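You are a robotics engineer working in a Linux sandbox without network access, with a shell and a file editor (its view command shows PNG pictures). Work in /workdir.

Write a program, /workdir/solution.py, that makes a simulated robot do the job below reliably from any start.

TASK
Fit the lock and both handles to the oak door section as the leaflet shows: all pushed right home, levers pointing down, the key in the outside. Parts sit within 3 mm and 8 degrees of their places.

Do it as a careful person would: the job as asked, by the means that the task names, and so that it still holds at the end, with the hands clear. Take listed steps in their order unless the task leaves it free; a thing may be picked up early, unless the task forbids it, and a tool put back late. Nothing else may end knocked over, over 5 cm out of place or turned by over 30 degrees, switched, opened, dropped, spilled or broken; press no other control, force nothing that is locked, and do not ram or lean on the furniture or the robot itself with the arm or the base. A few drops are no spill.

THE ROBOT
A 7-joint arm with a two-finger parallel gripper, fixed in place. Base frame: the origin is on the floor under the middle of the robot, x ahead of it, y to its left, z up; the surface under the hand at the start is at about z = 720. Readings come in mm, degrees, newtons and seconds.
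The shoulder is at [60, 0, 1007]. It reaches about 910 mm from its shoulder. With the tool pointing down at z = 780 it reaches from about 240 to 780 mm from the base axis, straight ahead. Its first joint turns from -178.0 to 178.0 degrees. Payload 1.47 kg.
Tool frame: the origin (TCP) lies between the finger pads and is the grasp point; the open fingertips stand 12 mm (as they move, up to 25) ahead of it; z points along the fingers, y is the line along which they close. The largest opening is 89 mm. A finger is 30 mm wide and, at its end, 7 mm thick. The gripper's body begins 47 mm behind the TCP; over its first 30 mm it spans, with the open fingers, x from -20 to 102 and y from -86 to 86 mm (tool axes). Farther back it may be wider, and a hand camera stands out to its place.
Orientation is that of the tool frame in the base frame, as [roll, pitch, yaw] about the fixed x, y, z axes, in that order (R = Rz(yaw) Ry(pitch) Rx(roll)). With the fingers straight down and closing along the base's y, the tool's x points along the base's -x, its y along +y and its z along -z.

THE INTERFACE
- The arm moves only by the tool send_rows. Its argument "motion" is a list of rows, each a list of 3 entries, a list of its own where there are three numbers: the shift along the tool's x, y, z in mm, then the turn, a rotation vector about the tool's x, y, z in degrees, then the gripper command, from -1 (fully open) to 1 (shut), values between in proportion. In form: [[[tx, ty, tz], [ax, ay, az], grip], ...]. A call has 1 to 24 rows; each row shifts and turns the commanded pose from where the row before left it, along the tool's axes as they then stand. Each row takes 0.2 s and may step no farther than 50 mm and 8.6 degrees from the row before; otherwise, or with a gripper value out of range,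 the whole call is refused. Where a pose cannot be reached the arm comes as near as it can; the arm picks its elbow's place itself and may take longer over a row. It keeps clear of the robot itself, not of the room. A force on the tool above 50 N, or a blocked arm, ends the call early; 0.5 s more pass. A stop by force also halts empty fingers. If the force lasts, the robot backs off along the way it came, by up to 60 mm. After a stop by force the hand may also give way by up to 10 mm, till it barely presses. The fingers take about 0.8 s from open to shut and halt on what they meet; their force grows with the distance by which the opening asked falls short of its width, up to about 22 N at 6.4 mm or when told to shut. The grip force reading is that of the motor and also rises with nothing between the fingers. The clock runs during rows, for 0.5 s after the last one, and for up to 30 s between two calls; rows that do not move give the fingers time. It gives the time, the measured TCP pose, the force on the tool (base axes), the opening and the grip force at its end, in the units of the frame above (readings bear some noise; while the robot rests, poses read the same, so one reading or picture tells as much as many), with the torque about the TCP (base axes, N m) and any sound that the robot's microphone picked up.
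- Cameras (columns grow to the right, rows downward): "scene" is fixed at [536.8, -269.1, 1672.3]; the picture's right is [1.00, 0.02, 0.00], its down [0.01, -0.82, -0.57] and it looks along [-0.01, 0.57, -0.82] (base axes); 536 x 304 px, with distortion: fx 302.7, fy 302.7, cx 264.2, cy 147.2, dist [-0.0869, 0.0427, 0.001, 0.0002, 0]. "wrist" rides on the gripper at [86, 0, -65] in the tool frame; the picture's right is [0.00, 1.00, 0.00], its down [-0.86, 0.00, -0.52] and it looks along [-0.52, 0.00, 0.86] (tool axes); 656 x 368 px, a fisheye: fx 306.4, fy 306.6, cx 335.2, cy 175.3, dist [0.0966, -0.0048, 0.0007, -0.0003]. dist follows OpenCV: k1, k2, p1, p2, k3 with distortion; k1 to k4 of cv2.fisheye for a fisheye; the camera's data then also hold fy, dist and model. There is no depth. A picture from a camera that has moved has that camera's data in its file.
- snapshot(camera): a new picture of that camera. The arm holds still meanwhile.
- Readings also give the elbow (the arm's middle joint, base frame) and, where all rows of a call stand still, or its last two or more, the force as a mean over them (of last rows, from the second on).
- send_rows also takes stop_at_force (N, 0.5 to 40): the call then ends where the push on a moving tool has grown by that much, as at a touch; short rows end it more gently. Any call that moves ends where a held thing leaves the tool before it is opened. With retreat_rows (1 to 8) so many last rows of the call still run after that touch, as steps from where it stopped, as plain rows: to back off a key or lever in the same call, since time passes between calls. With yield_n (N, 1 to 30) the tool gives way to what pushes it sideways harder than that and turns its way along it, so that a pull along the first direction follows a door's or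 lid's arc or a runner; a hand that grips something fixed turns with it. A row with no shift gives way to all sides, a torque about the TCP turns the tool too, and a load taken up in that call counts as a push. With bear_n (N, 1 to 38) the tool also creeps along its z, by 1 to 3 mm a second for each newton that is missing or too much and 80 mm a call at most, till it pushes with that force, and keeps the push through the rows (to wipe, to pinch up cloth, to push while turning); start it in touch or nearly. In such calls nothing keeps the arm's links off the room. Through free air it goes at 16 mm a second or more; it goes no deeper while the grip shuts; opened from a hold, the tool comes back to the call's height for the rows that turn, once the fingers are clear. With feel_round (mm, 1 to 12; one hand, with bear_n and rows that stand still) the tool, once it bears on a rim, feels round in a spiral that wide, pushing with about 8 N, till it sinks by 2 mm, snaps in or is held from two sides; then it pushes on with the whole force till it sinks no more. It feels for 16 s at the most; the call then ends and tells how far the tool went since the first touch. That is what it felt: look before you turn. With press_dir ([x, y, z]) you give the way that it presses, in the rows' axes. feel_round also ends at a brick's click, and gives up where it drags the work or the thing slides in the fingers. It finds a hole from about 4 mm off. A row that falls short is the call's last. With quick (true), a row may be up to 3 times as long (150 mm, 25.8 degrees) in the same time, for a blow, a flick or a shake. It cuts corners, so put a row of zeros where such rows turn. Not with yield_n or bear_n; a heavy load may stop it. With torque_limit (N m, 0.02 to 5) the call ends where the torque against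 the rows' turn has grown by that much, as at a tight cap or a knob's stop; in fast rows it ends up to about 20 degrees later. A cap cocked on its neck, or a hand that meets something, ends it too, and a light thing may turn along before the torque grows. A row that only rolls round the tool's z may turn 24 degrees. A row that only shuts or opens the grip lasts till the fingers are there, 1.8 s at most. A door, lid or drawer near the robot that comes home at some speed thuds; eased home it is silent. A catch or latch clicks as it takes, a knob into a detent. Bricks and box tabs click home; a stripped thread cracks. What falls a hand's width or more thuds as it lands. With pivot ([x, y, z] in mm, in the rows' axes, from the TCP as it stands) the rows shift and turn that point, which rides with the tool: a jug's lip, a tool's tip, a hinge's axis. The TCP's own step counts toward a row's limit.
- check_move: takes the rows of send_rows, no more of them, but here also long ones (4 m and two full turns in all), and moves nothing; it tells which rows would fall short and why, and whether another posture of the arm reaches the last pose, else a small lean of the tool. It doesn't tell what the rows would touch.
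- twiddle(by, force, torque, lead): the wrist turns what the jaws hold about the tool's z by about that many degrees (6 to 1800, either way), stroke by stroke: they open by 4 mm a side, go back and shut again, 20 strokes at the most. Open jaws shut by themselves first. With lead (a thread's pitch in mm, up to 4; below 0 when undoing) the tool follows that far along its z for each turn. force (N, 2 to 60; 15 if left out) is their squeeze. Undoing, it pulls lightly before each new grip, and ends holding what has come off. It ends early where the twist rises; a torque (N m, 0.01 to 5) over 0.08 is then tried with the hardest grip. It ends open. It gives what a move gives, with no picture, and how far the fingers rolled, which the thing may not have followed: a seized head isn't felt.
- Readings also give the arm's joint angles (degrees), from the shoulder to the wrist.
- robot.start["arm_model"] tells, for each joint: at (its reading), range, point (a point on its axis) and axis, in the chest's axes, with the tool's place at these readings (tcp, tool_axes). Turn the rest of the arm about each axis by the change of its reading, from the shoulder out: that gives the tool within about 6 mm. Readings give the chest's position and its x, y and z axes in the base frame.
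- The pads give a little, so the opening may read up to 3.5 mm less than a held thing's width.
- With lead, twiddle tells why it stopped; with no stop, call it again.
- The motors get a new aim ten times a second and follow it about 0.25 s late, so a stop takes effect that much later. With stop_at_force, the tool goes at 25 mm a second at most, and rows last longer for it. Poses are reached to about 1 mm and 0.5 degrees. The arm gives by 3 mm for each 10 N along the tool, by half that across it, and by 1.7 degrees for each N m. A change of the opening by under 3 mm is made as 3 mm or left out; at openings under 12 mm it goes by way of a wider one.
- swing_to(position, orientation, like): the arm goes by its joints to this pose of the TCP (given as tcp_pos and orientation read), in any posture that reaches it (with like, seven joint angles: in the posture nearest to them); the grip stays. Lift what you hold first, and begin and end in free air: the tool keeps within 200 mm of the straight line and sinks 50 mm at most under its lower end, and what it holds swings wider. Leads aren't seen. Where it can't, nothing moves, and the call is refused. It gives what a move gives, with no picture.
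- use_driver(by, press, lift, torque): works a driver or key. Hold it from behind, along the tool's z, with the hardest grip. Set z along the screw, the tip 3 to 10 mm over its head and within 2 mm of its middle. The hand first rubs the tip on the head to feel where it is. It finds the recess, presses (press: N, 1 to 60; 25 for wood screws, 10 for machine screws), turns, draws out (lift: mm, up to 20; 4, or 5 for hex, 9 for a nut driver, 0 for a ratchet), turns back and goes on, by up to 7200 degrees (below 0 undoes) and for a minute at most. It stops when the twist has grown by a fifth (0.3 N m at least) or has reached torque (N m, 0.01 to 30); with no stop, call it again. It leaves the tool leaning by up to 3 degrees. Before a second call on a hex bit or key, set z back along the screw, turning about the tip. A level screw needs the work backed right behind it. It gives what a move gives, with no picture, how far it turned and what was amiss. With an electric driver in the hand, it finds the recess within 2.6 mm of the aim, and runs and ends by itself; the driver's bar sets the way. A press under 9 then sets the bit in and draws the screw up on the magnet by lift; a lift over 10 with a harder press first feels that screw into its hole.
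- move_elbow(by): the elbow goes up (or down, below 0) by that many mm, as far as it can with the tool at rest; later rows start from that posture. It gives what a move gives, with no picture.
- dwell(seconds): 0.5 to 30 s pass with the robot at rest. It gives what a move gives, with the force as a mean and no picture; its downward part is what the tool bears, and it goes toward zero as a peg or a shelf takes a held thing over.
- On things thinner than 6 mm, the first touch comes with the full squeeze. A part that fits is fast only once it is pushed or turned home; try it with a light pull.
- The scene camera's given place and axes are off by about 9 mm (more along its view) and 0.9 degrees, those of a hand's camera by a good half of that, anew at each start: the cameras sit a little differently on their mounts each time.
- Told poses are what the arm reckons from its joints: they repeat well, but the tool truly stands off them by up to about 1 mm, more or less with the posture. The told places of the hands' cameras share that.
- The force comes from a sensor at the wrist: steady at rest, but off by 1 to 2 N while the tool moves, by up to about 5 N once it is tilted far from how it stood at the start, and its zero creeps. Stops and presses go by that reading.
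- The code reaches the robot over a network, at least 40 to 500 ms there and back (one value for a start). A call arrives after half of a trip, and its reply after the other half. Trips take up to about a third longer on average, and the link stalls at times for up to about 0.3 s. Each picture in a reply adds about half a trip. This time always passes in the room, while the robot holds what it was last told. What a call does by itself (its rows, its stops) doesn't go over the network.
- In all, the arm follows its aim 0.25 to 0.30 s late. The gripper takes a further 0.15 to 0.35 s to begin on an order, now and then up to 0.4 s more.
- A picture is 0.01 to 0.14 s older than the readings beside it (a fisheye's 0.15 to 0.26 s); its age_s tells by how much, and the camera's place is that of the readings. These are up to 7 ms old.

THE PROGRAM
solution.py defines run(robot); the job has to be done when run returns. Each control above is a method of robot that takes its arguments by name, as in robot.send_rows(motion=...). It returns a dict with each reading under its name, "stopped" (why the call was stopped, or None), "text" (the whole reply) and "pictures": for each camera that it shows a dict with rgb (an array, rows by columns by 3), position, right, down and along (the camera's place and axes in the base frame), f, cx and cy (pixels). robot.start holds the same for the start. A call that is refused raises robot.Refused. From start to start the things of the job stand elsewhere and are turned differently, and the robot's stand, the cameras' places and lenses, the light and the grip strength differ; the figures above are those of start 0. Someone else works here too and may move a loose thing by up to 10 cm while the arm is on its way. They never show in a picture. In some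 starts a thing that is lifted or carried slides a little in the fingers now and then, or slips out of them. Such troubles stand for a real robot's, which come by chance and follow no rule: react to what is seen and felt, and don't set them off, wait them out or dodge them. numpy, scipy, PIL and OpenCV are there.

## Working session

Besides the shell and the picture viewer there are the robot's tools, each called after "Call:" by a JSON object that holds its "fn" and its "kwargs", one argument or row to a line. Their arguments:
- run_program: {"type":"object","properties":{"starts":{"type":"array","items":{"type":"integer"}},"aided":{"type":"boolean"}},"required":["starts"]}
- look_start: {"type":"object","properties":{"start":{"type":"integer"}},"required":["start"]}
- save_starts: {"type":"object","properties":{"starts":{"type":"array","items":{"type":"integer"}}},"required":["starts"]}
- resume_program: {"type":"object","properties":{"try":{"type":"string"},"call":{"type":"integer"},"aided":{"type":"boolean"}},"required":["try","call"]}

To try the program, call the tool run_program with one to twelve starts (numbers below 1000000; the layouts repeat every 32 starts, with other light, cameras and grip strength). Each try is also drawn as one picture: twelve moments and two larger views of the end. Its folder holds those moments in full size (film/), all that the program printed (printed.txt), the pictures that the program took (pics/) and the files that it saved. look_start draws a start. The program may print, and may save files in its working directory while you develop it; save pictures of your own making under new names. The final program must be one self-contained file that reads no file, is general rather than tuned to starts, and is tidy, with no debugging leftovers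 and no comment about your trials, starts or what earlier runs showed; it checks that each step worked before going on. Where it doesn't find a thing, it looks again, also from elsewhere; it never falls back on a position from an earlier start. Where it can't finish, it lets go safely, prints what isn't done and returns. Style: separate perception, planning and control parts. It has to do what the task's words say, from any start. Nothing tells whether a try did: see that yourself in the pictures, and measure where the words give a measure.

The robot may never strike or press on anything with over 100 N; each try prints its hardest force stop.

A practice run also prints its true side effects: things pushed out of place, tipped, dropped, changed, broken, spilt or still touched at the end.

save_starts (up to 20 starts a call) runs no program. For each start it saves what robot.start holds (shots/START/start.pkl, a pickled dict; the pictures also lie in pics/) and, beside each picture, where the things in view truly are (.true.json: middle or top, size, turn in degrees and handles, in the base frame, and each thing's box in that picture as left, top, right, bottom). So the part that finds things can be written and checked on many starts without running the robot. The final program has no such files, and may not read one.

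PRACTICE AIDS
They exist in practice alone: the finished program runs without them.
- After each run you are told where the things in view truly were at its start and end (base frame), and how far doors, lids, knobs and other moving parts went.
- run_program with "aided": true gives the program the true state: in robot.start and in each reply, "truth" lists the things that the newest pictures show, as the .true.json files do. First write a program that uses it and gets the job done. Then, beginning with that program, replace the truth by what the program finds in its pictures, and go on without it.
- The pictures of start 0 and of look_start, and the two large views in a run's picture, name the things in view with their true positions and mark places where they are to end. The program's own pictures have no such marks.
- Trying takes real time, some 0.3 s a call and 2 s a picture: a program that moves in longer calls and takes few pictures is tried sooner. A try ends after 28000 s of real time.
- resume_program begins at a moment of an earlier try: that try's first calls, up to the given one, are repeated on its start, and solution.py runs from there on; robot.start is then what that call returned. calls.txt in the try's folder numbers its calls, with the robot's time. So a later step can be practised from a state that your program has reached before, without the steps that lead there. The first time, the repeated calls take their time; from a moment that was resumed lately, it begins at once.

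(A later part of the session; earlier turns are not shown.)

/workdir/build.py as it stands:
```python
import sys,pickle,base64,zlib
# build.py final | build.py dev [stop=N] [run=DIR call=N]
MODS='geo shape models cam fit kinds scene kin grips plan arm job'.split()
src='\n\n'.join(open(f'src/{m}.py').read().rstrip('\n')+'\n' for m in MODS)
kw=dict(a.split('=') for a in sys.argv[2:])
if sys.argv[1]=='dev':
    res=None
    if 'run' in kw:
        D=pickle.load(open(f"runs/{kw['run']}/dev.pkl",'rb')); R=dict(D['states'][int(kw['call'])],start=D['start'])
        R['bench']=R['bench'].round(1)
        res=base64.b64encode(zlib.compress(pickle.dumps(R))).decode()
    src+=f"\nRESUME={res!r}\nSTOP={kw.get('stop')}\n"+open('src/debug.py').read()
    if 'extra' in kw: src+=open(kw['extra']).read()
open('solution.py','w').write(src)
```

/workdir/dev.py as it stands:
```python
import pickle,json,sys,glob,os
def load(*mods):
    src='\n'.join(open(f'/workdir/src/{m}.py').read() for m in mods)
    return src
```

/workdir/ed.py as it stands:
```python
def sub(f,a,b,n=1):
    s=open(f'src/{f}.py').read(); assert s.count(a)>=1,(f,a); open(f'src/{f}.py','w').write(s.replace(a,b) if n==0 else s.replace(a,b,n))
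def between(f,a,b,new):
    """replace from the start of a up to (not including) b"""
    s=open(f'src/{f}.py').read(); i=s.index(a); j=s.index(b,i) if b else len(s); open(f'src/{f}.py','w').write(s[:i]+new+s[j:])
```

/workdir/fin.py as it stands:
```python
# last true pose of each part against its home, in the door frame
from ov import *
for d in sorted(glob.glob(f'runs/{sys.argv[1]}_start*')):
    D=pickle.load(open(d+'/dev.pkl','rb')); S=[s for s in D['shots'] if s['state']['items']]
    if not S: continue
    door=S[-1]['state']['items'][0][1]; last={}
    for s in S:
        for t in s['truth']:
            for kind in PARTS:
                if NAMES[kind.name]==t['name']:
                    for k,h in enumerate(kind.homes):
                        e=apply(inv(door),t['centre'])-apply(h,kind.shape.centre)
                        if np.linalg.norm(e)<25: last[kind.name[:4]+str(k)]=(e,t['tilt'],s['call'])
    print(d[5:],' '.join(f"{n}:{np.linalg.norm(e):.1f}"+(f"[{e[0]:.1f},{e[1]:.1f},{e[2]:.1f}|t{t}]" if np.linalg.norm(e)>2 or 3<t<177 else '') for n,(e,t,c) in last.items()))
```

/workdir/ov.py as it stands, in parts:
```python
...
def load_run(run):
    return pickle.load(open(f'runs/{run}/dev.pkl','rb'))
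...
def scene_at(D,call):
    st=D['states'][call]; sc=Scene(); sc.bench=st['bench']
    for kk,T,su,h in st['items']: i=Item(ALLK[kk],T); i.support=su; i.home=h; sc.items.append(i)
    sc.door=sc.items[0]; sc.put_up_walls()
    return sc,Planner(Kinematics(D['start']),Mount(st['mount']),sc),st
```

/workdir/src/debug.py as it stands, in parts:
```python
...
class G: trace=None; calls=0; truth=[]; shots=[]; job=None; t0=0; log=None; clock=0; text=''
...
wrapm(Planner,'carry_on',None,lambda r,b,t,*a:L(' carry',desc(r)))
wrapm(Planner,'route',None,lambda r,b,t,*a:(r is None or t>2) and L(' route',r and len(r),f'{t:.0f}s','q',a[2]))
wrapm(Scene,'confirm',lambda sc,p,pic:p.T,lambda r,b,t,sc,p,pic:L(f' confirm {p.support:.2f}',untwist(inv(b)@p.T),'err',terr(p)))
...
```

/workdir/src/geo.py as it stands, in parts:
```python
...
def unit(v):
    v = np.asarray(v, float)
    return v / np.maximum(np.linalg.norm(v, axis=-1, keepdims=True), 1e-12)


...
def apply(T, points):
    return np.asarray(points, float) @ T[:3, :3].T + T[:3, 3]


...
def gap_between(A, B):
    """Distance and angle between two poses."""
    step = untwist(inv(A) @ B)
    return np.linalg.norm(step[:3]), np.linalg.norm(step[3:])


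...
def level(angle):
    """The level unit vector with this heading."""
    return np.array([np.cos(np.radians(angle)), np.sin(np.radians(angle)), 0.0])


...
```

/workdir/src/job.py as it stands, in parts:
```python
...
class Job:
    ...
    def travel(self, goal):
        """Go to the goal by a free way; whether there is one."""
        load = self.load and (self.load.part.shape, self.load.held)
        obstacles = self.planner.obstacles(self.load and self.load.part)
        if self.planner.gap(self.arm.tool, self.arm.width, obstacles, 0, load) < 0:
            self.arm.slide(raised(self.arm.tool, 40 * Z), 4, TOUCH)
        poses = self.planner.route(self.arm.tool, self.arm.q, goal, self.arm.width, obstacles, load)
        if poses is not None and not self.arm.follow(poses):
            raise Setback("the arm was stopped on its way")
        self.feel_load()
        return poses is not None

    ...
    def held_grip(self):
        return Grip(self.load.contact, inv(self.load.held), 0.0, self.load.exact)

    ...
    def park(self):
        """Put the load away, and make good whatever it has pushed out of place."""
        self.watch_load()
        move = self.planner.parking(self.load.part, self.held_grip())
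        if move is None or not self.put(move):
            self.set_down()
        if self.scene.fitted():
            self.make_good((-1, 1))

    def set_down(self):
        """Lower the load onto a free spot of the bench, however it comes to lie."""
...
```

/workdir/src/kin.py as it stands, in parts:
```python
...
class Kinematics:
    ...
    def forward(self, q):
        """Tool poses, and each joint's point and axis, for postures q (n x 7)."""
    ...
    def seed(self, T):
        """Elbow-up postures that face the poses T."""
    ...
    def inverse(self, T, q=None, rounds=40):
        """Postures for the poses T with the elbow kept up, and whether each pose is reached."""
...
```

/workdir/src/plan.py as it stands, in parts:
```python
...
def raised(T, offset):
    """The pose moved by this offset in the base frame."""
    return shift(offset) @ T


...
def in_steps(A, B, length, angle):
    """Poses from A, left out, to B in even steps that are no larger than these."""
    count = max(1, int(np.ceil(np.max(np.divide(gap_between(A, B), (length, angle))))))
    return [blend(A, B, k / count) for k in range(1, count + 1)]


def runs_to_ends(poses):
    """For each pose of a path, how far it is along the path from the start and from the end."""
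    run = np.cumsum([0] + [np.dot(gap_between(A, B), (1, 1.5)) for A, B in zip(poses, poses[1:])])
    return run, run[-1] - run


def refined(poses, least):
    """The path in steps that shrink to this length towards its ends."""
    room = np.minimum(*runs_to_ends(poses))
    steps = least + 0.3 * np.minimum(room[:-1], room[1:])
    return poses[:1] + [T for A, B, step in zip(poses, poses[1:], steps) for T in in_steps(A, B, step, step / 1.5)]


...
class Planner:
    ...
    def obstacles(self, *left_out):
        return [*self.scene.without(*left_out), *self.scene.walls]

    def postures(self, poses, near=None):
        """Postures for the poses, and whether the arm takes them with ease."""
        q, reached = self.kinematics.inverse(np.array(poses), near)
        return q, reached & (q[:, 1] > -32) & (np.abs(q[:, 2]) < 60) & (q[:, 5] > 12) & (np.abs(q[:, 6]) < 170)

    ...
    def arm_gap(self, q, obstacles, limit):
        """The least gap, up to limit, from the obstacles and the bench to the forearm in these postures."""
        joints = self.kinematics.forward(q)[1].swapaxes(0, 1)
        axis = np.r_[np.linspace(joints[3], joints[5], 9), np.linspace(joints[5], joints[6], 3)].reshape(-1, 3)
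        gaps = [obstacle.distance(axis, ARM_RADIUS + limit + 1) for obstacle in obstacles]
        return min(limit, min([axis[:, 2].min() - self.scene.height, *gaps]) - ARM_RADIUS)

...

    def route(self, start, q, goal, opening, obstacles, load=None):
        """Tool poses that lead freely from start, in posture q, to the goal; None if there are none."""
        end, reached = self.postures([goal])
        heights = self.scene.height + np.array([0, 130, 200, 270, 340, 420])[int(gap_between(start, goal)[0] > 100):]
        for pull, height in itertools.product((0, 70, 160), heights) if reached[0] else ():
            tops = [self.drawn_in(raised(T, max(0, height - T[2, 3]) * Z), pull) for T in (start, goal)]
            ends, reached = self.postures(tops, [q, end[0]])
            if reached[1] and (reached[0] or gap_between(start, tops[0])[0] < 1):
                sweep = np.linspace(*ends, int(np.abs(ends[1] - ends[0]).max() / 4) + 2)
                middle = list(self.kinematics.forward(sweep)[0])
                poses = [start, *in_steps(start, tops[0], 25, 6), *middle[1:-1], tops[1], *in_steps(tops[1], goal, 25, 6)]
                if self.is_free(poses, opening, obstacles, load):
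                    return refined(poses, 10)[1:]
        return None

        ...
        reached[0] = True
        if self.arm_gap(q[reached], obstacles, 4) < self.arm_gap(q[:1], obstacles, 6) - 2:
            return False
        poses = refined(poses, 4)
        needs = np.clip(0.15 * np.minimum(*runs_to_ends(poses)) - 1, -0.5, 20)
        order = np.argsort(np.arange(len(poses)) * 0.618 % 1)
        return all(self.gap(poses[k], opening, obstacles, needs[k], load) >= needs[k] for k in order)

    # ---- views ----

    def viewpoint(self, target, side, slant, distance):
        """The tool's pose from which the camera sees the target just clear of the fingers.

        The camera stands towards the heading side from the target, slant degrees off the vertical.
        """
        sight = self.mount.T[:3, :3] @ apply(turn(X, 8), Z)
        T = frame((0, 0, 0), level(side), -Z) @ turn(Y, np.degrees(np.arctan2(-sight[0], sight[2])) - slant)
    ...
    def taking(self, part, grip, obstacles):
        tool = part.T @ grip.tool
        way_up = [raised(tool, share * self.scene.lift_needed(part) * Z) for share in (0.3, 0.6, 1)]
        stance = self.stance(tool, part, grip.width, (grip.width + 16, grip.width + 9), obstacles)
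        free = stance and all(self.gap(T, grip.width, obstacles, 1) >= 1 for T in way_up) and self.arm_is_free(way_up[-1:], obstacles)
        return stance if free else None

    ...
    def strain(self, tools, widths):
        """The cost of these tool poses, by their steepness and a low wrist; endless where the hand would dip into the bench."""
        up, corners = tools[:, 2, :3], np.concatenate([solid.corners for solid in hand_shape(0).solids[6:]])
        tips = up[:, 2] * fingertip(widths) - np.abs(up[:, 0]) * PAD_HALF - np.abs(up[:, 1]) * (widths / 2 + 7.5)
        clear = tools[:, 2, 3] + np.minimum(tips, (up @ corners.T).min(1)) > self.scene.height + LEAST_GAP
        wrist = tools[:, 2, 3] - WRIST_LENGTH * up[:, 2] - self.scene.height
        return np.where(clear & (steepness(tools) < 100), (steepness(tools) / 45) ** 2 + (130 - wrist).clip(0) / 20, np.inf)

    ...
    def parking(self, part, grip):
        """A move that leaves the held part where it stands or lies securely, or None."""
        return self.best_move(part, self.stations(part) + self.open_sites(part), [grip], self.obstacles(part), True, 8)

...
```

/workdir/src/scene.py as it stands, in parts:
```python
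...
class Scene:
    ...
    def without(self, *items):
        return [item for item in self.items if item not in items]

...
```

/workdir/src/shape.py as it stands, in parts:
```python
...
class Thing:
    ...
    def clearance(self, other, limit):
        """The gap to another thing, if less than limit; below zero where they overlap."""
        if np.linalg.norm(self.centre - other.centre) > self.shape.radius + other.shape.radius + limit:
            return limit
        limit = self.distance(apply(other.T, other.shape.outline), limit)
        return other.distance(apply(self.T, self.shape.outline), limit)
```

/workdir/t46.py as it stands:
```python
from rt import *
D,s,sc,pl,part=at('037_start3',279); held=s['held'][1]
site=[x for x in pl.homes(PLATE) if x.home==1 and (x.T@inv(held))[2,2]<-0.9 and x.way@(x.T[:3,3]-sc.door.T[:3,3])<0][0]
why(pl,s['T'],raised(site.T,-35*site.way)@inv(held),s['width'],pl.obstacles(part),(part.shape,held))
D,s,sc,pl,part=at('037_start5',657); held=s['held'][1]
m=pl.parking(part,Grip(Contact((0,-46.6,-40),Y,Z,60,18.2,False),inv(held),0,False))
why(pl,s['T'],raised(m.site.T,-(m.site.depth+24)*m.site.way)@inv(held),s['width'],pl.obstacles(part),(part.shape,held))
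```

```bash
cd /workdir; cat > e4.py <<'EOF'
from ed import *
between('plan','    def route(self, start, q, goal,','    # ---- views ----','''    def route(self, start, roll, goal, opening, obstacles, load=None):
        """Tool poses that lead freely from start, with the last joint at roll, to the goal; None if there are none."""
        near, reached = self.postures([start, goal])
        near[0] = self.kinematics.seed(start[None])[0]
        near[0, 6] = roll
        heights = self.scene.height + np.array([0, 130, 200, 270, 340, 420])[int(gap_between(start, goal)[0] > 100):]
        for caution, lean, height in itertools.product((1, 0.25), range(4), heights) if reached[1] else ():
            tops = [raised(T, max(0, height - T[2, 3]) * Z + self.leans(T)[lean]) for T in (start, goal)]
            ends, reached = self.kinematics.inverse(np.array(tops), near)
            if reached[1] and (reached[0] or gap_between(start, tops[0])[0] < 1) and (caution < 1 or self.postures(tops[1:])[1][0]):
                sweep = np.linspace(*ends, int(np.abs(ends[1] - ends[0]).max() / 4) + 2)
                middle = list(self.kinematics.forward(sweep)[0])
                poses = [start, *in_steps(start, tops[0], 25, 6), *middle[1:-1], tops[1], *in_steps(tops[1], goal, 25, 6)]
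                if self.is_free(poses, opening, obstacles, load, caution):
                    return refined(poses, 10 * caution ** 0.5)[1:]
        return None

    def leans(self, T):
        """Level offsets for the top of a way up from T: none, towards the robot, and off the door."""
        outward = (T[:3, 3] - self.kinematics.shoulder) * (1, 1, 0)
        inward = [-np.clip(np.linalg.norm(outward) - 420, 0, pull) * unit(outward) for pull in (0, 70, 160)]
        door = self.scene.door.T if self.scene.door else T
        return [*inward, 70 * np.sign(apply(inv(door), T[:3, 3])[1]) * door[:3, 1]]

    def is_free(self, poses, opening, obstacles, load, caution):
        """Whether a path keeps clear of everything, the more so the farther it is from its ends."""
        q, reached = self.kinematics.inverse(np.array(poses))
        reached[0] = True
        if self.arm_gap(q[reached], obstacles, 4) < self.arm_gap(q[:1], obstacles, 6) - 2:
            return False
        poses = refined(poses, 4)
        needs = np.clip(0.15 * caution * np.minimum(*runs_to_ends(poses)) - 1, -0.5, 20 * caution ** 0.5)
        order = np.argsort(np.arange(len(poses)) * 0.618 % 1)
        return all(self.gap(poses[k], opening, obstacles, needs[k], load) >= needs[k] for k in order)

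''')
sub('job','self.planner.route(self.arm.tool, self.arm.q, goal,','self.planner.route(self.arm.tool, self.arm.q[6], goal,')
sub('job','''        move = self.planner.parking(self.load.part, self.held_grip())
        if move is None or not self.put(move):
            self.set_down()
''','''        move = self.planner.parking(self.load.part, self.held_grip())
        with contextlib.suppress(Setback):
            if move is not None:
                self.put(move)
        if self.load:
            self.set_down()
''')
sub('debug',"'q',a[2]))","'q',G.job.arm.q))")
EOF
python3 e4.py; python3 build.py final; cat > rt.py <<'EOF'
from ov import *
def at(run,call):
    D=load_run(run); s=[s for s in D['shots'] if s['call']==call][0]; st=dict(s['state'],bench=D['states'][max(k for k in D['states'] if k<=call)]['bench'])
    D['states'][call]=st; sc,pl,st=scene_at(D,call); part=s['held'] and sc.items[s['held'][0]]
    return D,s,sc,pl,part
def why(pl,start,goal,width,ob,load,roll=None):
    q=pl.postures([start]); print('start',q,'gap',pl.gap(start,width,ob,30,load),'goal',pl.postures([goal]),pl.gap(goal,width,ob,30,load))
    f=pl.is_free
    def g(poses,opening,obstacles,load,c):
        q,r=pl.kinematics.inverse(np.array(poses)); P=refined(poses,4); needs=np.clip(0.15*c*np.minimum(*runs_to_ends(P))-1,-0.5,20*c**.5)
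        gs=np.array([pl.gap(T,opening,obstacles,25,load) for T in P]); k=np.argmin(gs-needs)
        print(c,len(poses),'arm',round(pl.arm_gap(q[r],obstacles,30),1),'worst',k,len(P),round(gs[k],1),round(needs[k],1),P[k][:3,3]); return f(poses,opening,obstacles,load,c)
    pl.is_free=g; print(pl.route(start,q[0][0][6] if roll is None else roll,goal,width,ob,load) is not None)
EOF
cat lab.py | head -20; python3 t46.py 2>&1 | tail -22
```

```text
from dev import *
import time
from mont import mont
MODS=['geo','shape','models','cam','fit','kinds','scene','kin','grips','plan']
exec(load(*MODS))
np.set_printoptions(suppress=True,linewidth=170,precision=2)
NOMINAL=twist([86.2,0,-64.3,-24.38,-24.35,87.6])
def pictures(run,mount=None):
    S=pickle.load(open(f'runs/{run}/shots.pkl','rb')); m=Mount(NOMINAL.copy() if mount is None else mount)
    return [Picture(s,s['T'],s['width'],m) for s in S],S
def draw(p,things,scale=2,crop=None,others=(),label=''):
    im=cv2.resize(np.ascontiguousarray(p.rgb[:,:,::-1]),None,fx=scale,fy=scale,interpolation=cv2.INTER_CUBIC)
    for t in things:
        e=Edges(p,t,list(things)+list(others),2)
        if not len(e.points): continue
        w,tr=e.misses(1.0)
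        for o,k in zip(e.origin,tr):
            cv2.circle(im,tuple((((o+0.5)*scale-0.5)*16).astype(int)),16,(0,255,0) if k>0.35 else (0,0,255),-1,cv2.LINE_AA,4)
    if crop is not None: im=np.ascontiguousarray(im[int(max(0,crop[1])*scale):int(crop[3]*scale),int(max(0,crop[0])*scale):int(crop[2]*scale)])
    if label and im.size: cv2.putText(im,str(label),(4,16),0,0.55,(0,255,255),2)
1 51 arm 30 worst 11 68 2.6 9.7 [484.8 107.7 870.6]
1 57 arm 30 worst 11 73 2.5 9.6 [484.8  107.7  870.28]
1 63 arm 30 worst 11 81 1.3 8.1 [484.8  107.7  860.09]
1 40 arm 30 worst 28 52 -15.7 20.0 [395.62 252.07 849.  ]
1 44 arm 30 worst 39 62 -13.6 20.0 [362.2  291.33 919.09]
1 51 arm 30 worst 10 68 5.4 7.9 [479.22 106.28 858.74]
1 57 arm 30 worst 10 73 4.1 7.9 [480.74 106.67 858.46]
1 63 arm 30 worst 11 81 3.1 8.1 [481.61 106.89 860.09]
1 40 arm 30 worst 28 52 -15.7 20.0 [395.62 252.07 849.  ]
1 44 arm 30 worst 39 62 -13.6 20.0 [362.2  291.33 919.09]
1 51 arm 30 worst 10 68 5.4 7.9 [479.22 106.28 858.74]
1 57 arm 30 worst 10 73 4.1 7.9 [480.74 106.67 858.46]
1 63 arm 30 worst 11 81 3.1 8.1 [481.61 106.89 860.09]
1 38 arm 30 worst 27 54 -20.1 20.0 [428.73 269.87 849.16]
1 42 arm 30 worst 34 58 -19.1 20.0 [373.4  323.05 919.15]
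1 49 arm 30 worst 11 65 -8.4 9.1 [501.27  91.17 862.69]
1 53 arm 30 worst 12 71 -7.2 10.0 [498.28  94.18 870.28]
1 59 arm 30 worst 11 77 -8.2 8.3 [493.62  98.85 860.09]
0.25 39 arm 30 worst 30 53 -17.5 9.5 [398.23 265.08 848.95]
0.25 44 arm 30 worst 38 61 -18.1 9.0 [367.84 296.86 919.01]
0.25 51 arm 30 worst 10 68 1.3 1.2 [484.8  107.7  858.74]
True
```

```bash
cd /workdir; cat > e4.py <<'EOF'
from ed import *
between('plan','    def route(self, start, roll, goal,','    def is_free(','''    def route(self, start, roll, goal, opening, obstacles, load=None):
        """Tool poses that lead freely from start, with the last joint at roll, to the goal; None if there are none."""
        end, reached = self.postures([goal])
        near = np.array([[*self.kinematics.seed(start[None])[0, :6], roll], end[0]])
        for caution in (1, 0.25) if reached[0] else ():
            for tops in self.tops(start, goal, lambda T: self.gap(T, opening, obstacles, 30, load)):
                ends, reached = self.kinematics.inverse(tops, near)
                if (reached[0] or gap_between(start, tops[0])[0] < 1) and (self.postures(tops[1:])[1][0] if caution == 1 else reached[1]):
                    sweep = np.linspace(*ends, int(np.abs(ends[1] - ends[0]).max() / 4) + 2)
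                    middle = list(self.kinematics.forward(sweep)[0])
                    poses = [start, *in_steps(start, tops[0], 25, 6), *middle[1:-1], tops[1], *in_steps(tops[1], goal, 25, 6)]
                    if self.is_free(poses, opening, obstacles, load, caution):
                        return refined(poses, 10 * caution ** 0.5)[1:]
        return None

    def tops(self, start, goal, room):
        """Yield pairs of poses over the start and the goal: right over them, nearer to the robot, and where there is most room."""
        def inward(T, pull):
            outward = (T[:3, 3] - self.kinematics.shoulder) * (1, 1, 0)
            return -np.clip(np.linalg.norm(outward) - 420, 0, pull) * unit(outward)

        def roomiest(T):
            return max((70 * level(angle) for angle in range(0, 360, 45)),
                       key=lambda lean: min(room(raised(T, share * (lean + 200 * Z))) - 25 * share for share in (0.1, 0.2, 0.35, 0.5, 0.7)))

        for pull in (0, 70, 160, None):
            leans = [roomiest(T) if pull is None else inward(T, pull) for T in (start, goal)]
            for height in self.scene.height + np.array([0, 130, 200, 270, 340, 420])[int(gap_between(start, goal)[0] > 100):]:
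                yield np.array([raised(T, max(0, height - T[2, 3]) * Z + lean) for T, lean in zip((start, goal), leans)])

''')
EOF
python3 e4.py; python3 t46.py 2>&1 | tail -6; ./lg 037_start5 330 420 | cut -c1-200 | head -30
```

```text
1 57 arm 30 worst 10 73 4.1 7.9 [480.74 106.67 858.46]
1 63 arm 30 worst 11 81 3.1 8.1 [481.61 106.89 860.09]
1 43 arm 30 worst 32 59 -19.4 20.0 [413.47 274.21 854.8 ]
1 47 arm 30 worst 41 63 -13.6 20.0 [394.5  333.68 923.76]
1 54 arm 30 worst 15 70 25.0 20.0 [430.36 107.7  947.08]
True
[331]  push keyhole plate 10
[348]  inspect 4 keyhol1 0.65 -0.8(-1.6) lock0 0.71 -0.2(-0.4) keyhol0 0.62 -0.2(0.5) cylind0 0.69 0.6(1.0) spindl0 0.60 0.1(0.5) PROUD [] LOST [] 1s
[348] == rose at [-29. 426.  13.] clock 895 cpu 82 wall 779
[357]  review 3 rose 0.64 d2.3/0 1s
[357]  plan NONE 1s
[357] SETBACK there is no way to take the rose
[357] == rose at [-172.  -89.   24.] clock 929 cpu 84 wall 798
[366]  review 3 lever 0.58 d4.8/0 rose 0.44 d1.4/2 1s
[366]  plan HOME0 c1.3 take 1/9 0.0 leave 0/-81 0.9 sh1 3s
[379]  picked F [-0.2 -0.5 -1.4]
[379]  carry HOME0 c0.9 take - leave 0/-81 0.9 sh0
[390]   touch 0.6 2.30 
[399]   touch 0.6 3.40 
[403]   aim [-0.4  0.4  0.2] [-0.1  1.  -0. ]
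[405]   aim [-0.2  0.5  0.3] [-0.1  1.  -0.1]
[408]   lead 0.0 -> 11.5 F [-0.3  0.1 -1.3] off [-0.2  0.5  0.3]
[411]   touch 1.5 0.30 
[415]  push rose 10
```

```bash
cd /workdir; ./lg 037_start5 432 560 | cut -c1-170 | head -30; cat > t47.py <<'EOF'
from rt import *
D,s,sc,pl,part=at('037_start5',366)
for r in sc.of(ROSE): print(r.T[:3,3],r.T[2,:3],np.linalg.norm(r.T[:2,3]))
print([ (t['name'],t['centre'],t['tilt']) for x in D['shots'] if 348<x['call']<=357 for t in x['truth'] if 'rose' in t['name']])
r=max(sc.of(ROSE),key=lambda r:r.T[1,3])
print([(i.kind.name,round(r.clearance(i,99),1)) for i in sc.without(r)+[] if r.clearance(i,99)<99],[round(r.clearance(w,200)) for w in sc.walls])
ob=pl.obstacles(r)
n=0
import collections; C=collections.Counter()
for g in FITTINGS[ROSE].grips:
    T=r.T@g.tool
    if np.isfinite(pl.strain(T[None],np.array([g.width]))[0]):
        C['strain ok']+=1
        if pl.postures([T])[1][0]:
            C['reach']+=1
            if pl.taking(r,g,ob): C['take',g.exact]+=1
print(C)
EOF
python3 t47.py; python3 ov.py 037_start5 351 354 357 cols=2 2>&1 | tail -1
```

```text
[436]  review 3 leafle 0.68 d0.7/0 rose 0.68 d2.6/6 1s
[436]  plan st[-139.  130.   10.] c16.7 take 20/-5 1.2 leave 15/-163 1.1 sh0 4s
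[450]  picked F [-0.4  0.1 -1.5]
[450]  carry st[-139.  130.   10.] c1.3 take - leave 16/-163 1.2 sh0
[454]   aim [ 0.  0. -0.] [-0. -0. -0.]
[456]   aim [ 0. -0.  0.] [-0. -0. -0.]
[458]   lead -1.5 -> 0.4 F [-0.4  0.1 -0.6] off [ 0. -0.  0.]
[462] == rose at [-139.  130.   11.] clock 1189 cpu 97 wall 1012
[471]  review 3 lock b 0.70 d0.4/0 rose 0.64 d6.6/1 1s
[471]  plan st[-138.  131.   25.] c10.4 take 36/117 1.1 leave 54/38 1.0 sh0 8s
[485]  picked F [ 0.3 -0.4 -1. ]
[485]  carry st[-138.  131.   25.] c2.7 take - leave 54/37 1.0 sh0
[489]   aim [0. 0. 0.] [ 0. -0.  0.]
[491]   aim [-0. -0.  0.] [ 0.  0. -0.]
[494]   lead -1.5 -> -1.2 F [ 0.   0.6 -1.1] off [-0. -0.  0.]
[498] == rose at [-139.  130.   25.] clock 1287 cpu 107 wall 1093
[507]  review 3 lock b 0.70 d0.5/0 rose 0.43 d0.7/5 1s
[507]  plan HOME1 c1.8 take 15/35 0.0 leave 10/92 1.1 sh1 3s
[521]  picked F [-0.7 -0.1 -1.2]
[521]  carry HOME1 c1.0 take - leave 10/92 1.0 sh1
[533]   touch 0.6 3.50 
[540]   touch 0.6 2.20 
[544]   aim [ 0.1 -0.3  0. ] [ 0.  -2.7  0. ]
[546]   aim [-0.4 -0.2  0.1] [ 0.  -2.6  0.1]
[549]   lead 1.0 -> 0.3 F [ 0.4  0.2 -3.2] off [-0.4 -0.2  0.1]
[551]   touch 1.5 0.00 
[555]  push rose 10
[191.28 645.39 729.1 ] [ 0.  1. -0.] 673.1434294118116
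[454.3  179.58 743.5 ] [-0.01  0.   -1.  ] 488.50422647393873
[('lever rose', [191.0, 646.0, 734.0], 85), ('lever rose', [453.0, 179.0, 745.0], 0), ('lever rose', [191.0, 646.0, 734.0], 85), ('lever rose', [453.0, 179.0, 745.0], 0), ('lever rose', [191.0, 646.0, 734.0], 85), ('lever rose', [453.0, 179.0, 745.0], 0)]
[('lock board', np.float64(20.3)), ('leaflet', np.float64(-3.9))] [200, 200]
Counter({'strain ok': 648, 'reach': 438, ('take', True): 10})
ValueError: 354 is not in list
```

```bash
cd /workdir; cp -r src bak/src_042; python3 build.py dev
```

```text
(no output)
```

Call:
{"fn": "run_program", "kwargs": {
  "starts": [0,3,5,7,8,9],
  "aided": true
}}

```text
start 0: the program ran to its end; ended at 1943 s after 894 calls; force stops 0; side effects: none; picture: runs/042_start0/film.png
truly, at the start (base frame, mm): sash lock middle [322.0, 627.0, 772.0], turned -58.0 degrees; square spindle middle [792.0, 146.0, 747.0], turned -42.0 degrees; lock cylinder middle [750.0, 84.0, 751.0], turned -42.0 degrees; lever rose middle [389.0, 368.0, 745.0], turned -162.0 degrees; keyhole plate middle [364.0, 541.0, 754.0], turned -58.0 degrees; steel lever middle [226.0, 367.0, 730.0], turned 128.0 degrees; lever rose middle [510.0, 235.0, 745.0], turned 64.0 degrees; keyhole plate middle [673.0, 125.0, 754.0], turned -42.0 degrees; steel lever middle [459.0, 165.0, 729.0], turned -4.0 degrees; door key middle [691.0, 36.0, 747.0], turned -42.0 degrees; lock board middle [323.0, 568.0, 752.0], turned -58.0 degrees
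truly, at the end (base frame, mm): sash lock middle [477.0, 329.0, 879.0], turned -45.0 degrees; lock cylinder middle [450.0, 302.0, 860.0], turned -45.0 degrees; lever rose middle [488.0, 369.0, 860.0], turned 135.0 degrees; keyhole plate middle [431.0, 322.0, 859.0], turned -45.0 degrees; steel lever middle [461.0, 397.0, 806.0], turned 135.0 degrees; lever rose middle [517.0, 340.0, 860.0], turned -45.0 degrees; keyhole plate middle [470.0, 283.0, 859.0], turned -45.0 degrees; steel lever middle [545.0, 311.0, 806.0], turned -45.0 degrees; door key middle [479.0, 282.0, 859.0], turned -45.0 degrees; lock board middle [323.0, 568.0, 752.0], turned -58.0 degrees
truly, parts that move: brown sample box lid flap turns from 90 (shut) to 0 (open) degrees: 0 at the start, 0 to 0 on the way, 0 at the end
All parts are fitted and home.

start 3: the program ran to its end; ended at 1745 s after 662 calls; force stops 0; side effects: none; picture: runs/042_start3/film.png
truly, at the start (base frame, mm): sash lock middle [512.0, 298.0, 772.0], turned -95.0 degrees; square spindle middle [563.0, -392.0, 747.0], turned -89.0 degrees; lock cylinder middle [488.0, -403.0, 751.0], turned -89.0 degrees; lever rose middle [372.0, 133.0, 731.0], turned 95.0 degrees; keyhole plate middle [494.0, 204.0, 754.0], turned -95.0 degrees; steel lever middle [278.0, 54.0, 729.0], turned 40.0 degrees; lever rose middle [265.0, -223.0, 745.0], turned -4.0 degrees; keyhole plate middle [466.0, -318.0, 754.0], turned -89.0 degrees; steel lever middle [364.0, -235.0, 734.0], turned -4.0 degrees; door key middle [413.0, -392.0, 747.0], turned -89.0 degrees; leaflet middle [500.0, 501.0, 838.0], turned 180.0 degrees; lock board middle [478.0, 251.0, 752.0], turned -95.0 degrees
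truly, at the end (base frame, mm): sash lock middle [470.0, -55.0, 879.0], turned -90.0 degrees; square spindle middle [506.0, -55.0, 860.0], turned 90.0 degrees; lock cylinder middle [432.0, -55.0, 860.0], turned -90.0 degrees; lever rose middle [506.0, -34.0, 860.0], turned 90.0 degrees; keyhole plate middle [432.0, -82.0, 859.0], turned -90.0 degrees; steel lever middle [278.0, 54.0, 729.0], turned 40.0 degrees; lever rose middle [506.0, -76.0, 860.0], turned -90.0 degrees; keyhole plate middle [428.0, 40.0, 725.0], turned -171.0 degrees; steel lever middle [365.0, -235.0, 734.0], turned -4.0 degrees; door key middle [413.0, -392.0, 747.0], turned -89.0 degrees; lock board middle [478.0, 251.0, 752.0], turned -95.0 degrees
truly, parts that move: brown sample box lid flap turns from 90 (shut) to 0 (open) degrees: 0 at the start, 0 to 0 on the way, 0 at the end
Trying again: the arm was stopped on its way.
Trying again: the lock slipped from the fingers.
Trying again: the lock does not come up.
Trying again: the keyhole plate slipped from the fingers.
Trying again: the arm was stopped on its way.
Trying again: the keyhole plate slipped from the fingers.
Trying again: the arm was stopped on its way.
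Trying again: the arm was stopped on its way.
Trying again: the arm was stopped on its way.
Trying again: the arm was stopped on its way.
Trying again: the arm was stopped on its way.
Not fitted: keyhole plate, lever, lever, key.

start 5: the program ran to its end; ended at 2902 s after 1105 calls; force stops 0; side effects: none; picture: runs/042_start5/film.png
truly, at the start (base frame, mm): sash lock middle [275.0, 611.0, 772.0], turned -45.0 degrees; square spindle middle [786.0, 205.0, 747.0], turned -52.0 degrees; lock cylinder middle [734.0, 150.0, 751.0], turned -52.0 degrees; lever rose middle [191.0, 646.0, 734.0], turned 135.0 degrees; keyhole plate middle [335.0, 537.0, 754.0], turned -45.0 degrees; steel lever middle [370.0, 459.0, 735.0], turned -137.0 degrees; lever rose middle [453.0, 179.0, 745.0], turned 35.0 degrees; keyhole plate middle [665.0, 204.0, 754.0], turned -52.0 degrees; steel lever middle [488.0, 89.0, 733.0], turned 129.0 degrees; door key middle [667.0, 113.0, 747.0], turned -52.0 degrees
truly, at the end (base frame, mm): sash lock middle [513.0, 364.0, 879.0], turned -45.0 degrees; lock cylinder middle [485.0, 338.0, 860.0], turned -45.0 degrees; lever rose middle [524.0, 404.0, 860.0], turned 135.0 degrees; keyhole plate middle [467.0, 357.0, 859.0], turned -45.0 degrees; steel lever middle [587.0, 211.0, 735.0], turned 127.0 degrees; lever rose middle [553.0, 375.0, 860.0], turned -45.0 degrees; keyhole plate middle [505.0, 318.0, 859.0], turned -45.0 degrees; steel lever middle [309.0, 325.0, 730.0], turned -14.0 degrees; door key middle [667.0, 114.0, 747.0], turned -52.0 degrees; lock board middle [289.0, 554.0, 752.0], turned -44.0 degrees
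truly, parts that move: brown sample box lid flap turns from 90 (shut) to 0 (open) degrees: 0 at the start, 0 to 0 on the way, 0 at the end
Trying again: the lever slipped from the fingers.
Trying again: the lever doesn't stay put in the fingers.
Trying again: something is not where it was.
Trying again: there is no way to take the lever.
Trying again: there is no way to take the lever.
Trying again: there is no way to take the lever.
Trying again: there is no way to take the lever.
Trying again: there is no way to take the lever.
Trying again: there is no way to take the lever.
Trying again: there is no way to take the lever.
Trying again: there is no way to take the lever.
Trying again: there is no way to take the lever.
Trying again: there is no way to take the lever.
Not fitted: lever, lever, key.

start 7: the program ran to its end; ended at 1716 s after 835 calls; force stops 0; side effects: none; picture: runs/042_start7/film.png
truly, at the start (base frame, mm): sash lock middle [229.0, 674.0, 772.0], turned -57.0 degrees; square spindle middle [630.0, 205.0, 747.0], turned -46.0 degrees; lock cylinder middle [583.0, 146.0, 751.0], turned -46.0 degrees; lever rose middle [180.0, 409.0, 745.0], turned 81.0 degrees; keyhole plate middle [192.0, 570.0, 754.0], turned -47.0 degrees; steel lever middle [113.0, 472.0, 791.0], turned 133.0 degrees; lever rose middle [368.0, 253.0, 745.0], turned 47.0 degrees; keyhole plate middle [509.0, 193.0, 754.0], turned -46.0 degrees; steel lever middle [407.0, 119.0, 791.0], turned -46.0 degrees; door key middle [520.0, 103.0, 747.0], turned -46.0 degrees; leaflet middle [667.0, 412.0, 853.0], turned -49.0 degrees
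truly, at the end (base frame, mm): sash lock middle [336.0, 400.0, 879.0], turned -45.0 degrees; lock cylinder middle [309.0, 373.0, 860.0], turned -45.0 degrees; lever rose middle [347.0, 439.0, 860.0], turned 135.0 degrees; keyhole plate middle [290.0, 393.0, 859.0], turned -45.0 degrees; steel lever middle [404.0, 382.0, 806.0], turned -46.0 degrees; lever rose middle [376.0, 410.0, 860.0], turned -45.0 degrees; keyhole plate middle [329.0, 353.0, 859.0], turned -45.0 degrees; steel lever middle [319.0, 468.0, 807.0], turned 135.0 degrees; door key middle [337.0, 353.0, 859.0], turned -45.0 degrees; lock board middle [147.0, 589.0, 752.0], turned -47.0 degrees; leaflet middle [667.0, 412.0, 853.0], turned -49.0 degrees
truly, parts that move: brown sample box lid flap turns from 90 (shut) to 0 (open) degrees: 0 at the start, 0 to 0 on the way, 0 at the end; brown sample box right lid wing turns from 90 (shut) to 0 (open) degrees: 0 at the start, 0 to 0 on the way, 0 at the end
Trying again: there is no way to take the rose.
All parts are fitted and home.

start 8: the program ran to its end; ended at 2159 s after 857 calls; force stops 0; side effects: none; picture: runs/042_start8/film.png
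truly, at the start (base frame, mm): sash lock middle [279.0, 771.0, 772.0], turned 119.0 degrees; square spindle middle [748.0, 250.0, 747.0], turned -47.0 degrees; lock cylinder middle [700.0, 191.0, 751.0], turned -47.0 degrees; lever rose middle [314.0, 508.0, 745.0], turned -115.0 degrees; keyhole plate middle [295.0, 621.0, 754.0], turned -45.0 degrees; steel lever middle [219.0, 521.0, 791.0], turned 135.0 degrees; lever rose middle [517.0, 264.0, 745.0], turned 131.0 degrees; keyhole plate middle [627.0, 239.0, 754.0], turned -47.0 degrees; steel lever middle [430.0, 252.0, 729.0], turned -86.0 degrees; door key middle [637.0, 149.0, 747.0], turned -47.0 degrees
truly, at the end (base frame, mm): sash lock middle [442.0, 435.0, 879.0], turned -45.0 degrees; lock cylinder middle [414.0, 409.0, 860.0], turned -44.0 degrees; lever rose middle [482.0, 446.0, 860.0], turned -45.0 degrees; keyhole plate middle [395.0, 428.0, 859.0], turned -44.0 degrees; steel lever middle [511.0, 418.0, 806.0], turned -45.0 degrees; lever rose middle [453.0, 475.0, 860.0], turned 135.0 degrees; keyhole plate middle [435.0, 389.0, 859.0], turned -45.0 degrees; steel lever middle [424.0, 502.0, 806.0], turned 136.0 degrees; door key middle [444.0, 389.0, 859.0], turned -45.0 degrees; lock board middle [249.0, 639.0, 752.0], turned -45.0 degrees; leaflet middle [795.0, 448.0, 853.0], turned -45.0 degrees
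truly, parts that move: brown sample box lid flap turns from 90 (shut) to 0 (open) degrees: 0 at the start, 0 to 0 on the way, 0 at the end; brown sample box right lid wing turns from 90 (shut) to 0 (open) degrees: 0 at the start, 0 to 0 on the way, 0 at the end
All parts are fitted and home.

start 9: the program ran to its end; ended at 2516 s after 1149 calls; force stops 0; side effects: none; picture: runs/042_start9/film.png
truly, at the start (base frame, mm): sash lock middle [230.0, 666.0, 772.0], turned -62.0 degrees; square spindle middle [642.0, 245.0, 747.0], turned -43.0 degrees; lock cylinder middle [598.0, 183.0, 751.0], turned -43.0 degrees; lever rose middle [112.0, 564.0, 754.0], turned -124.0 degrees; keyhole plate middle [265.0, 577.0, 754.0], turned -62.0 degrees; steel lever middle [161.0, 402.0, 729.0], turned 9.0 degrees; lever rose middle [427.0, 226.0, 745.0], turned 53.0 degrees; keyhole plate middle [522.0, 226.0, 754.0], turned -43.0 degrees; steel lever middle [381.0, 229.0, 740.0], turned -118.0 degrees; door key middle [538.0, 137.0, 747.0], turned -43.0 degrees; lock board middle [226.0, 607.0, 752.0], turned -62.0 degrees
truly, at the end (base frame, mm): sash lock middle [407.0, 400.0, 879.0], turned -45.0 degrees; lock cylinder middle [380.0, 373.0, 860.0], turned -45.0 degrees; lever rose middle [418.0, 439.0, 860.0], turned 135.0 degrees; keyhole plate middle [400.0, 354.0, 859.0], turned -45.0 degrees; steel lever middle [390.0, 467.0, 806.0], turned 135.0 degrees; lever rose middle [447.0, 410.0, 860.0], turned -45.0 degrees; keyhole plate middle [361.0, 392.0, 859.0], turned -45.0 degrees; steel lever middle [476.0, 383.0, 806.0], turned -44.0 degrees; door key middle [409.0, 353.0, 859.0], turned -45.0 degrees; lock board middle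 [226.0, 607.0, 752.0], turned -62.0 degrees; leaflet middle [740.0, 423.0, 853.0], turned -45.0 degrees
truly, parts that move: brown sample box lid flap turns from 90 (shut) to 0 (open) degrees: 0 at the start, 0 to 0 on the way, 0 at the end
Trying again: the arm was stopped on its way.
Trying again: the lever slipped from the fingers.
Trying again: the arm was stopped on its way.
Trying again: the lever slipped from the fingers.
Trying again: the lever does not go in.
All parts are fitted and home.
```

```bash
cd /workdir; ./sm 042; python3 fin.py 042
```

```text
## runs/042_start0 [894] END clock 1943 cpu 124 wall 1802
[761]  err [-1.3  1.2  1.6] SLID
## runs/042_start3 [662] END clock 1744 cpu 147 wall 1532
[61]    stop: row 18: the held thing left the tool [-0.1  0.3  0.1] ['heard: thud']
[61] SETBACK the arm was stopped on its way
[61] SETBACK the lock slipped from the fingers
[99]    stop: row 8: the held thing left the tool [ 0.1 -0.1  0.6] []
[99] SETBACK the lock does not come up
[130]  err [-0.1 -0.7 -0.8] SLID
[404] SETBACK the keyhole plate slipped from the fingers
[405]    stop: row 1: the held thing left the tool [-0.4  0.5 -0.3] []
[405] SETBACK the arm was stopped on its way
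[500]  err [-0.8  0.2 -1.4] SLID
[501]    stop: row 3: the arm was blocked [-0.5  1.6  1. ] []
[636]    stop: row 5: the held thing left the tool [0.1 0.4 0. ] ['heard: thud']
[636] SETBACK the keyhole plate slipped from the fingers
[657] SETBACK the arm was stopped on its way
## runs/042_start5 [1105] END clock 2901 cpu 192 wall 2489
[564]    stop: row 2: it sank and bears again, or is held from two sides [ 0.3 -0.2 -1.1] []
[617]  err [-1.2  0.2 -1.7] SLID
[662]    stop: row 4: the held thing left the tool [-0.5  0.4 -0.3] []
[663] SETBACK the lever slipped from the fingers
[695]  err [-0.5 -1.2 -1.6] SLID
[733]  err [  0.7 -10.9  -5.3] SLID
[858] SETBACK the lever doesn't stay put in the fingers
[953]    stop: None F [ 0.  -0.3 -0.1] ['heard: thud']
[1001] SETBACK something is not where it was
[1011]  plan NONE 2s
[1011] SETBACK there is no way to take the lever
[1022]  plan NONE 2s
[1022] SETBACK there is no way to take the lever
[1033]  plan NONE 2s
## runs/042_start7 [835] END clock 1716 cpu 132 wall 1701
[387]  plan NONE 5s
[387] SETBACK there is no way to take the rose
[705]  err [-0.5  1.8  2.4] SLID
## runs/042_start8 [857] END clock 2158 cpu 127 wall 2002
[532]  err [-0.2 -0.8 -0.5] SLID
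## runs/042_start9 [1149] END clock 2516 cpu 176 wall 2277
[59]  err [-0.6 -0.6 -0.1] SLID
[125]  err [-0.3  0.2  0.6] SLID
[462]    stop: row 2: it sank and bears again, or is held from two sides [-2.1  0.4 -0.9] []
[508]  err [-0.3 -0.  -0.3] SLID
[582]  err [-0.4  0.7  0.3] SLID
[616]    stop: row 9: the held thing left the tool [-0.6  1.3  0.1] ['heard: thud']
[616] SETBACK the arm was stopped on its way
[616] SETBACK the lever slipped from the fingers
[650]  err [ 1.6 -0.7  0.3] SLID
[656]  err [ 1.8 -1.1  0.2] SLID
[716]    stop: row 9: the held thing left the tool [-0.9  1.3  0.2] ['heard: thud']
[716] SETBACK the arm was stopped on its way
[716] SETBACK the lever slipped from the fingers
[773] SETBACK the lever does not go in
042_start0 lock0:0.6 cyli0:0.5 spin0:0.2 keyh1:1.5 keyh0:1.1 rose0:0.7 rose1:0.3 leve0:1.8 leve1:2.1[0.6,-1.3,-1.5|t1] key0:1.1
042_start3 lock0:0.7 cyli0:0.5 spin0:0.6 keyh0:1.2 rose0:0.3 rose1:0.9
042_start5 lock0:0.8 cyli0:1.9 spin0:1.1 keyh1:1.5 keyh0:0.8 rose1:1.0 rose0:1.2 leve0:22.0[0.9,-19.8,9.3|t7]
042_start7 lock0:0.6 cyli0:0.6 spin0:0.5 keyh1:1.4 keyh0:1.8 rose0:1.0 rose1:1.3 leve0:1.2 leve1:1.7 key0:0.9
042_start8 lock0:0.8 cyli0:1.9 spin0:0.4 keyh1:2.1[-0.1,1.7,-1.3|t0] keyh0:1.4 rose0:0.7 rose1:0.4 leve0:2.0[0.9,0.8,-1.6|t1] leve1:2.2[-1.3,-0.6,-1.7|t1] key0:1.6
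042_start9 lock0:0.8 cyli0:0.6 spin0:0.8 keyh0:1.6 keyh1:1.2 rose1:0.8 rose0:0.4 leve0:2.1[1.3,0.5,-1.6|t1] leve1:2.3[-0.1,-1.6,-1.6|t1] key0:1.5
```

```bash
cd /workdir; W=170 ./lv 042_start3 380 700 | head -90
```

```text
[382] inspect 4 spindl0 0.57 -0.0(0.5) PROUD [] LOST [] 1s
[382] == keyhole plate at [ -4. -264. 34.] clock 1017 cpu 84 wall 913
[392] review 3 cylind 0.69 d0.2/0 keyhol 0.53 d0.5/1 key 0.74 d2.1/1 1s
[392] plan HOME1 c1.4 take 1/127 0.0 leave 0/92 1.0 sh1 2s
[404] SETBACK the keyhole plate slipped from the fingers
[404] == rose at [-98. 188. 11.] clock 1077 cpu 87 wall 955
[405] SETBACK the arm was stopped on its way
[405] == rose at [-205. -167. 25.] clock 1078 cpu 87 wall 956
[414] review 3 cylind 0.63 d0.4/0 lever 0.51 d3.8/5 rose 0.46 d0.7/9 1s
[414] plan HOME0 c1.3 take 1/41 0.0 leave 0/-78 0.9 sh1 2s
[427] picked F [-0.1 0.7 -0.8]
[427] carry HOME0 c0.9 take - leave 0/-78 0.9 sh0
[438] touch 0.6 2.90 
[444] touch 0.6 2.30 
[448] aim [-0.4 -0.2 0.6] [-0.1 -0.4 -0.1]
[450] aim [-0.3 0. 0.6] [-0.1 -0.4 -0. ]
[453] lead 0.0 -> 0.4 F [ 0.2 0.1 -3.2] off [-0.3 0. 0.6]
[454] touch 1.5 0.00 
[458] push rose 10
[465] slide stop 5.6 short F [0. 0. 0.]
[466] press 10 moved [-0.1 9.1 0.5] left [ 0. 2.8 -0.2]
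[472] inspect 2 spindl0 0.53 0.0(0.5) PROUD [] LOST [] 1s
[472] == rose at [-98. 188. 11.] clock 1226 cpu 92 wall 1091
[480] review 3 lever 0.40 d0.4/0 rose 0.67 d0.6/1 1s
[480] plan st[ 8. -149. 25.] c10.7 take 36/-157 1.1 leave 54/-155 1.0 sh0 16s
[496] picked F [ 0.8 0.1 -2.1]
[496] carry st[ 8. -149. 25.] c2.7 take - leave 54/-156 0.6 sh0
[500] aim [-0. -0. 0.] [0. 0. 0.]
[501] stop: row 3: the arm was blocked; the commanded pose is now the measured one F [-0.5 1.6 1. ] []
[501] lead 5.0 -> 22.4 F [-0.5 1.6 1. ] off [-0. -0. 0.]
[502] aim [-0. -0. 0.] [-0. 0. 0.]
[505] lead -1.5 -> -0.8 F [-0.6 1.9 1.7] off [-0. -0. 0.]
[509] == rose at [ 9. -149. 25.] clock 1351 cpu 112 wall 1197
[517] review 3 lever 0.46 d0.8/0 rose 0.50 d1.3/3 1s
[517] plan HOME1 c1.6 take 22/-153 0.0 leave 0/92 0.9 sh1 6s
[532] picked F [ 0.1 1. -1.3]
[532] carry HOME1 c1.0 take - leave 0/92 1.0 sh1
[544] touch 0.6 2.10 
[552] touch 0.6 2.50 
[556] aim [ 0.2 -0.1 0.9] [-0. 0.1 0. ]
[558] aim [0.3 0. 0.8] [ 0.1 0. -0. ]
[561] lead 1.0 -> 0.7 F [-0.1 1.1 -3. ] off [0.3 0. 0.8]
[562] touch 1.5 0.10 
[566] push rose 10
[573] slide stop 5.8 short F [0.2 1.4 0.1]
[574] press 10 moved [-0.1 -8.7 0.2] left [ 0.3 -2.9 -0.2]
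[580] inspect 2 spindl0 0.54 0.1(0.5) PROUD [] LOST [] 1s
[597] review 8 lock b 0.76 d0.8/0 cylind 0.70 d0.8/0 key 0.80 d1.6/1 lever 0.46 d3.9/5 lever 0.47 d0.1/0 2s
[597] found keyhol 0.66 [ -3. -264. 34.] 1s
[597] == keyhole plate at [ -3. -264. 34.] clock 1562 cpu 127 wall 1375
[607] review 3 cylind 0.70 d0.8/0 key 0.75 d1.4/1 lever 0.56 d5.1/5 keyhol 0.53 d0.5/0 1s
[607] plan HOME1 c1.6 take 7/128 0.0 leave 0/92 1.0 sh1 3s
[621] picked F [ 0.4 -0.1 -0.9]
[621] carry HOME1 c1.2 take - leave 2/92 1.2 sh1
[631] touch 0.6 3.00 
[635] aim [ 0.3 -0. -0.4] [ 0. 0.1 -0.1]
[636] lead 16.0 -> 18.5 F [ 0.1 0.4 -0. ] off [ 0.3 -0. -0.4]
[636] SETBACK the keyhole plate slipped from the fingers
[654] review 8 lock b 0.75 d0.3/0 cylind 0.76 d1.0/0 key 0.77 d1.1/1 lever 0.59 d5.7/5 lever 0.49 d1.2/0 2s
[654] found keyhol 0.79 [-42. 95. 5.] 10s
[654] == keyhole plate at [-42. 95. 5.] clock 1703 cpu 145 wall 1505
[657] SETBACK the arm was stopped on its way
[657] == keyhole plate at [-42. 95. 5.] clock 1732 cpu 146 wall 1522
[658] SETBACK the arm was stopped on its way
[658] == keyhole plate at [-42. 95. 5.] clock 1735 cpu 146 wall 1524
[659] SETBACK the arm was stopped on its way
[659] == keyhole plate at [-42. 95. 5.] clock 1737 cpu 146 wall 1526
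[660] SETBACK the arm was stopped on its way
[660] == keyhole plate at [-42. 95. 5.] clock 1739 cpu 147 wall 1528
[661] SETBACK the arm was stopped on its way
[662] SETBACK the arm was stopped on its way
[662] END clock 1744 cpu 147 wall 1532
```

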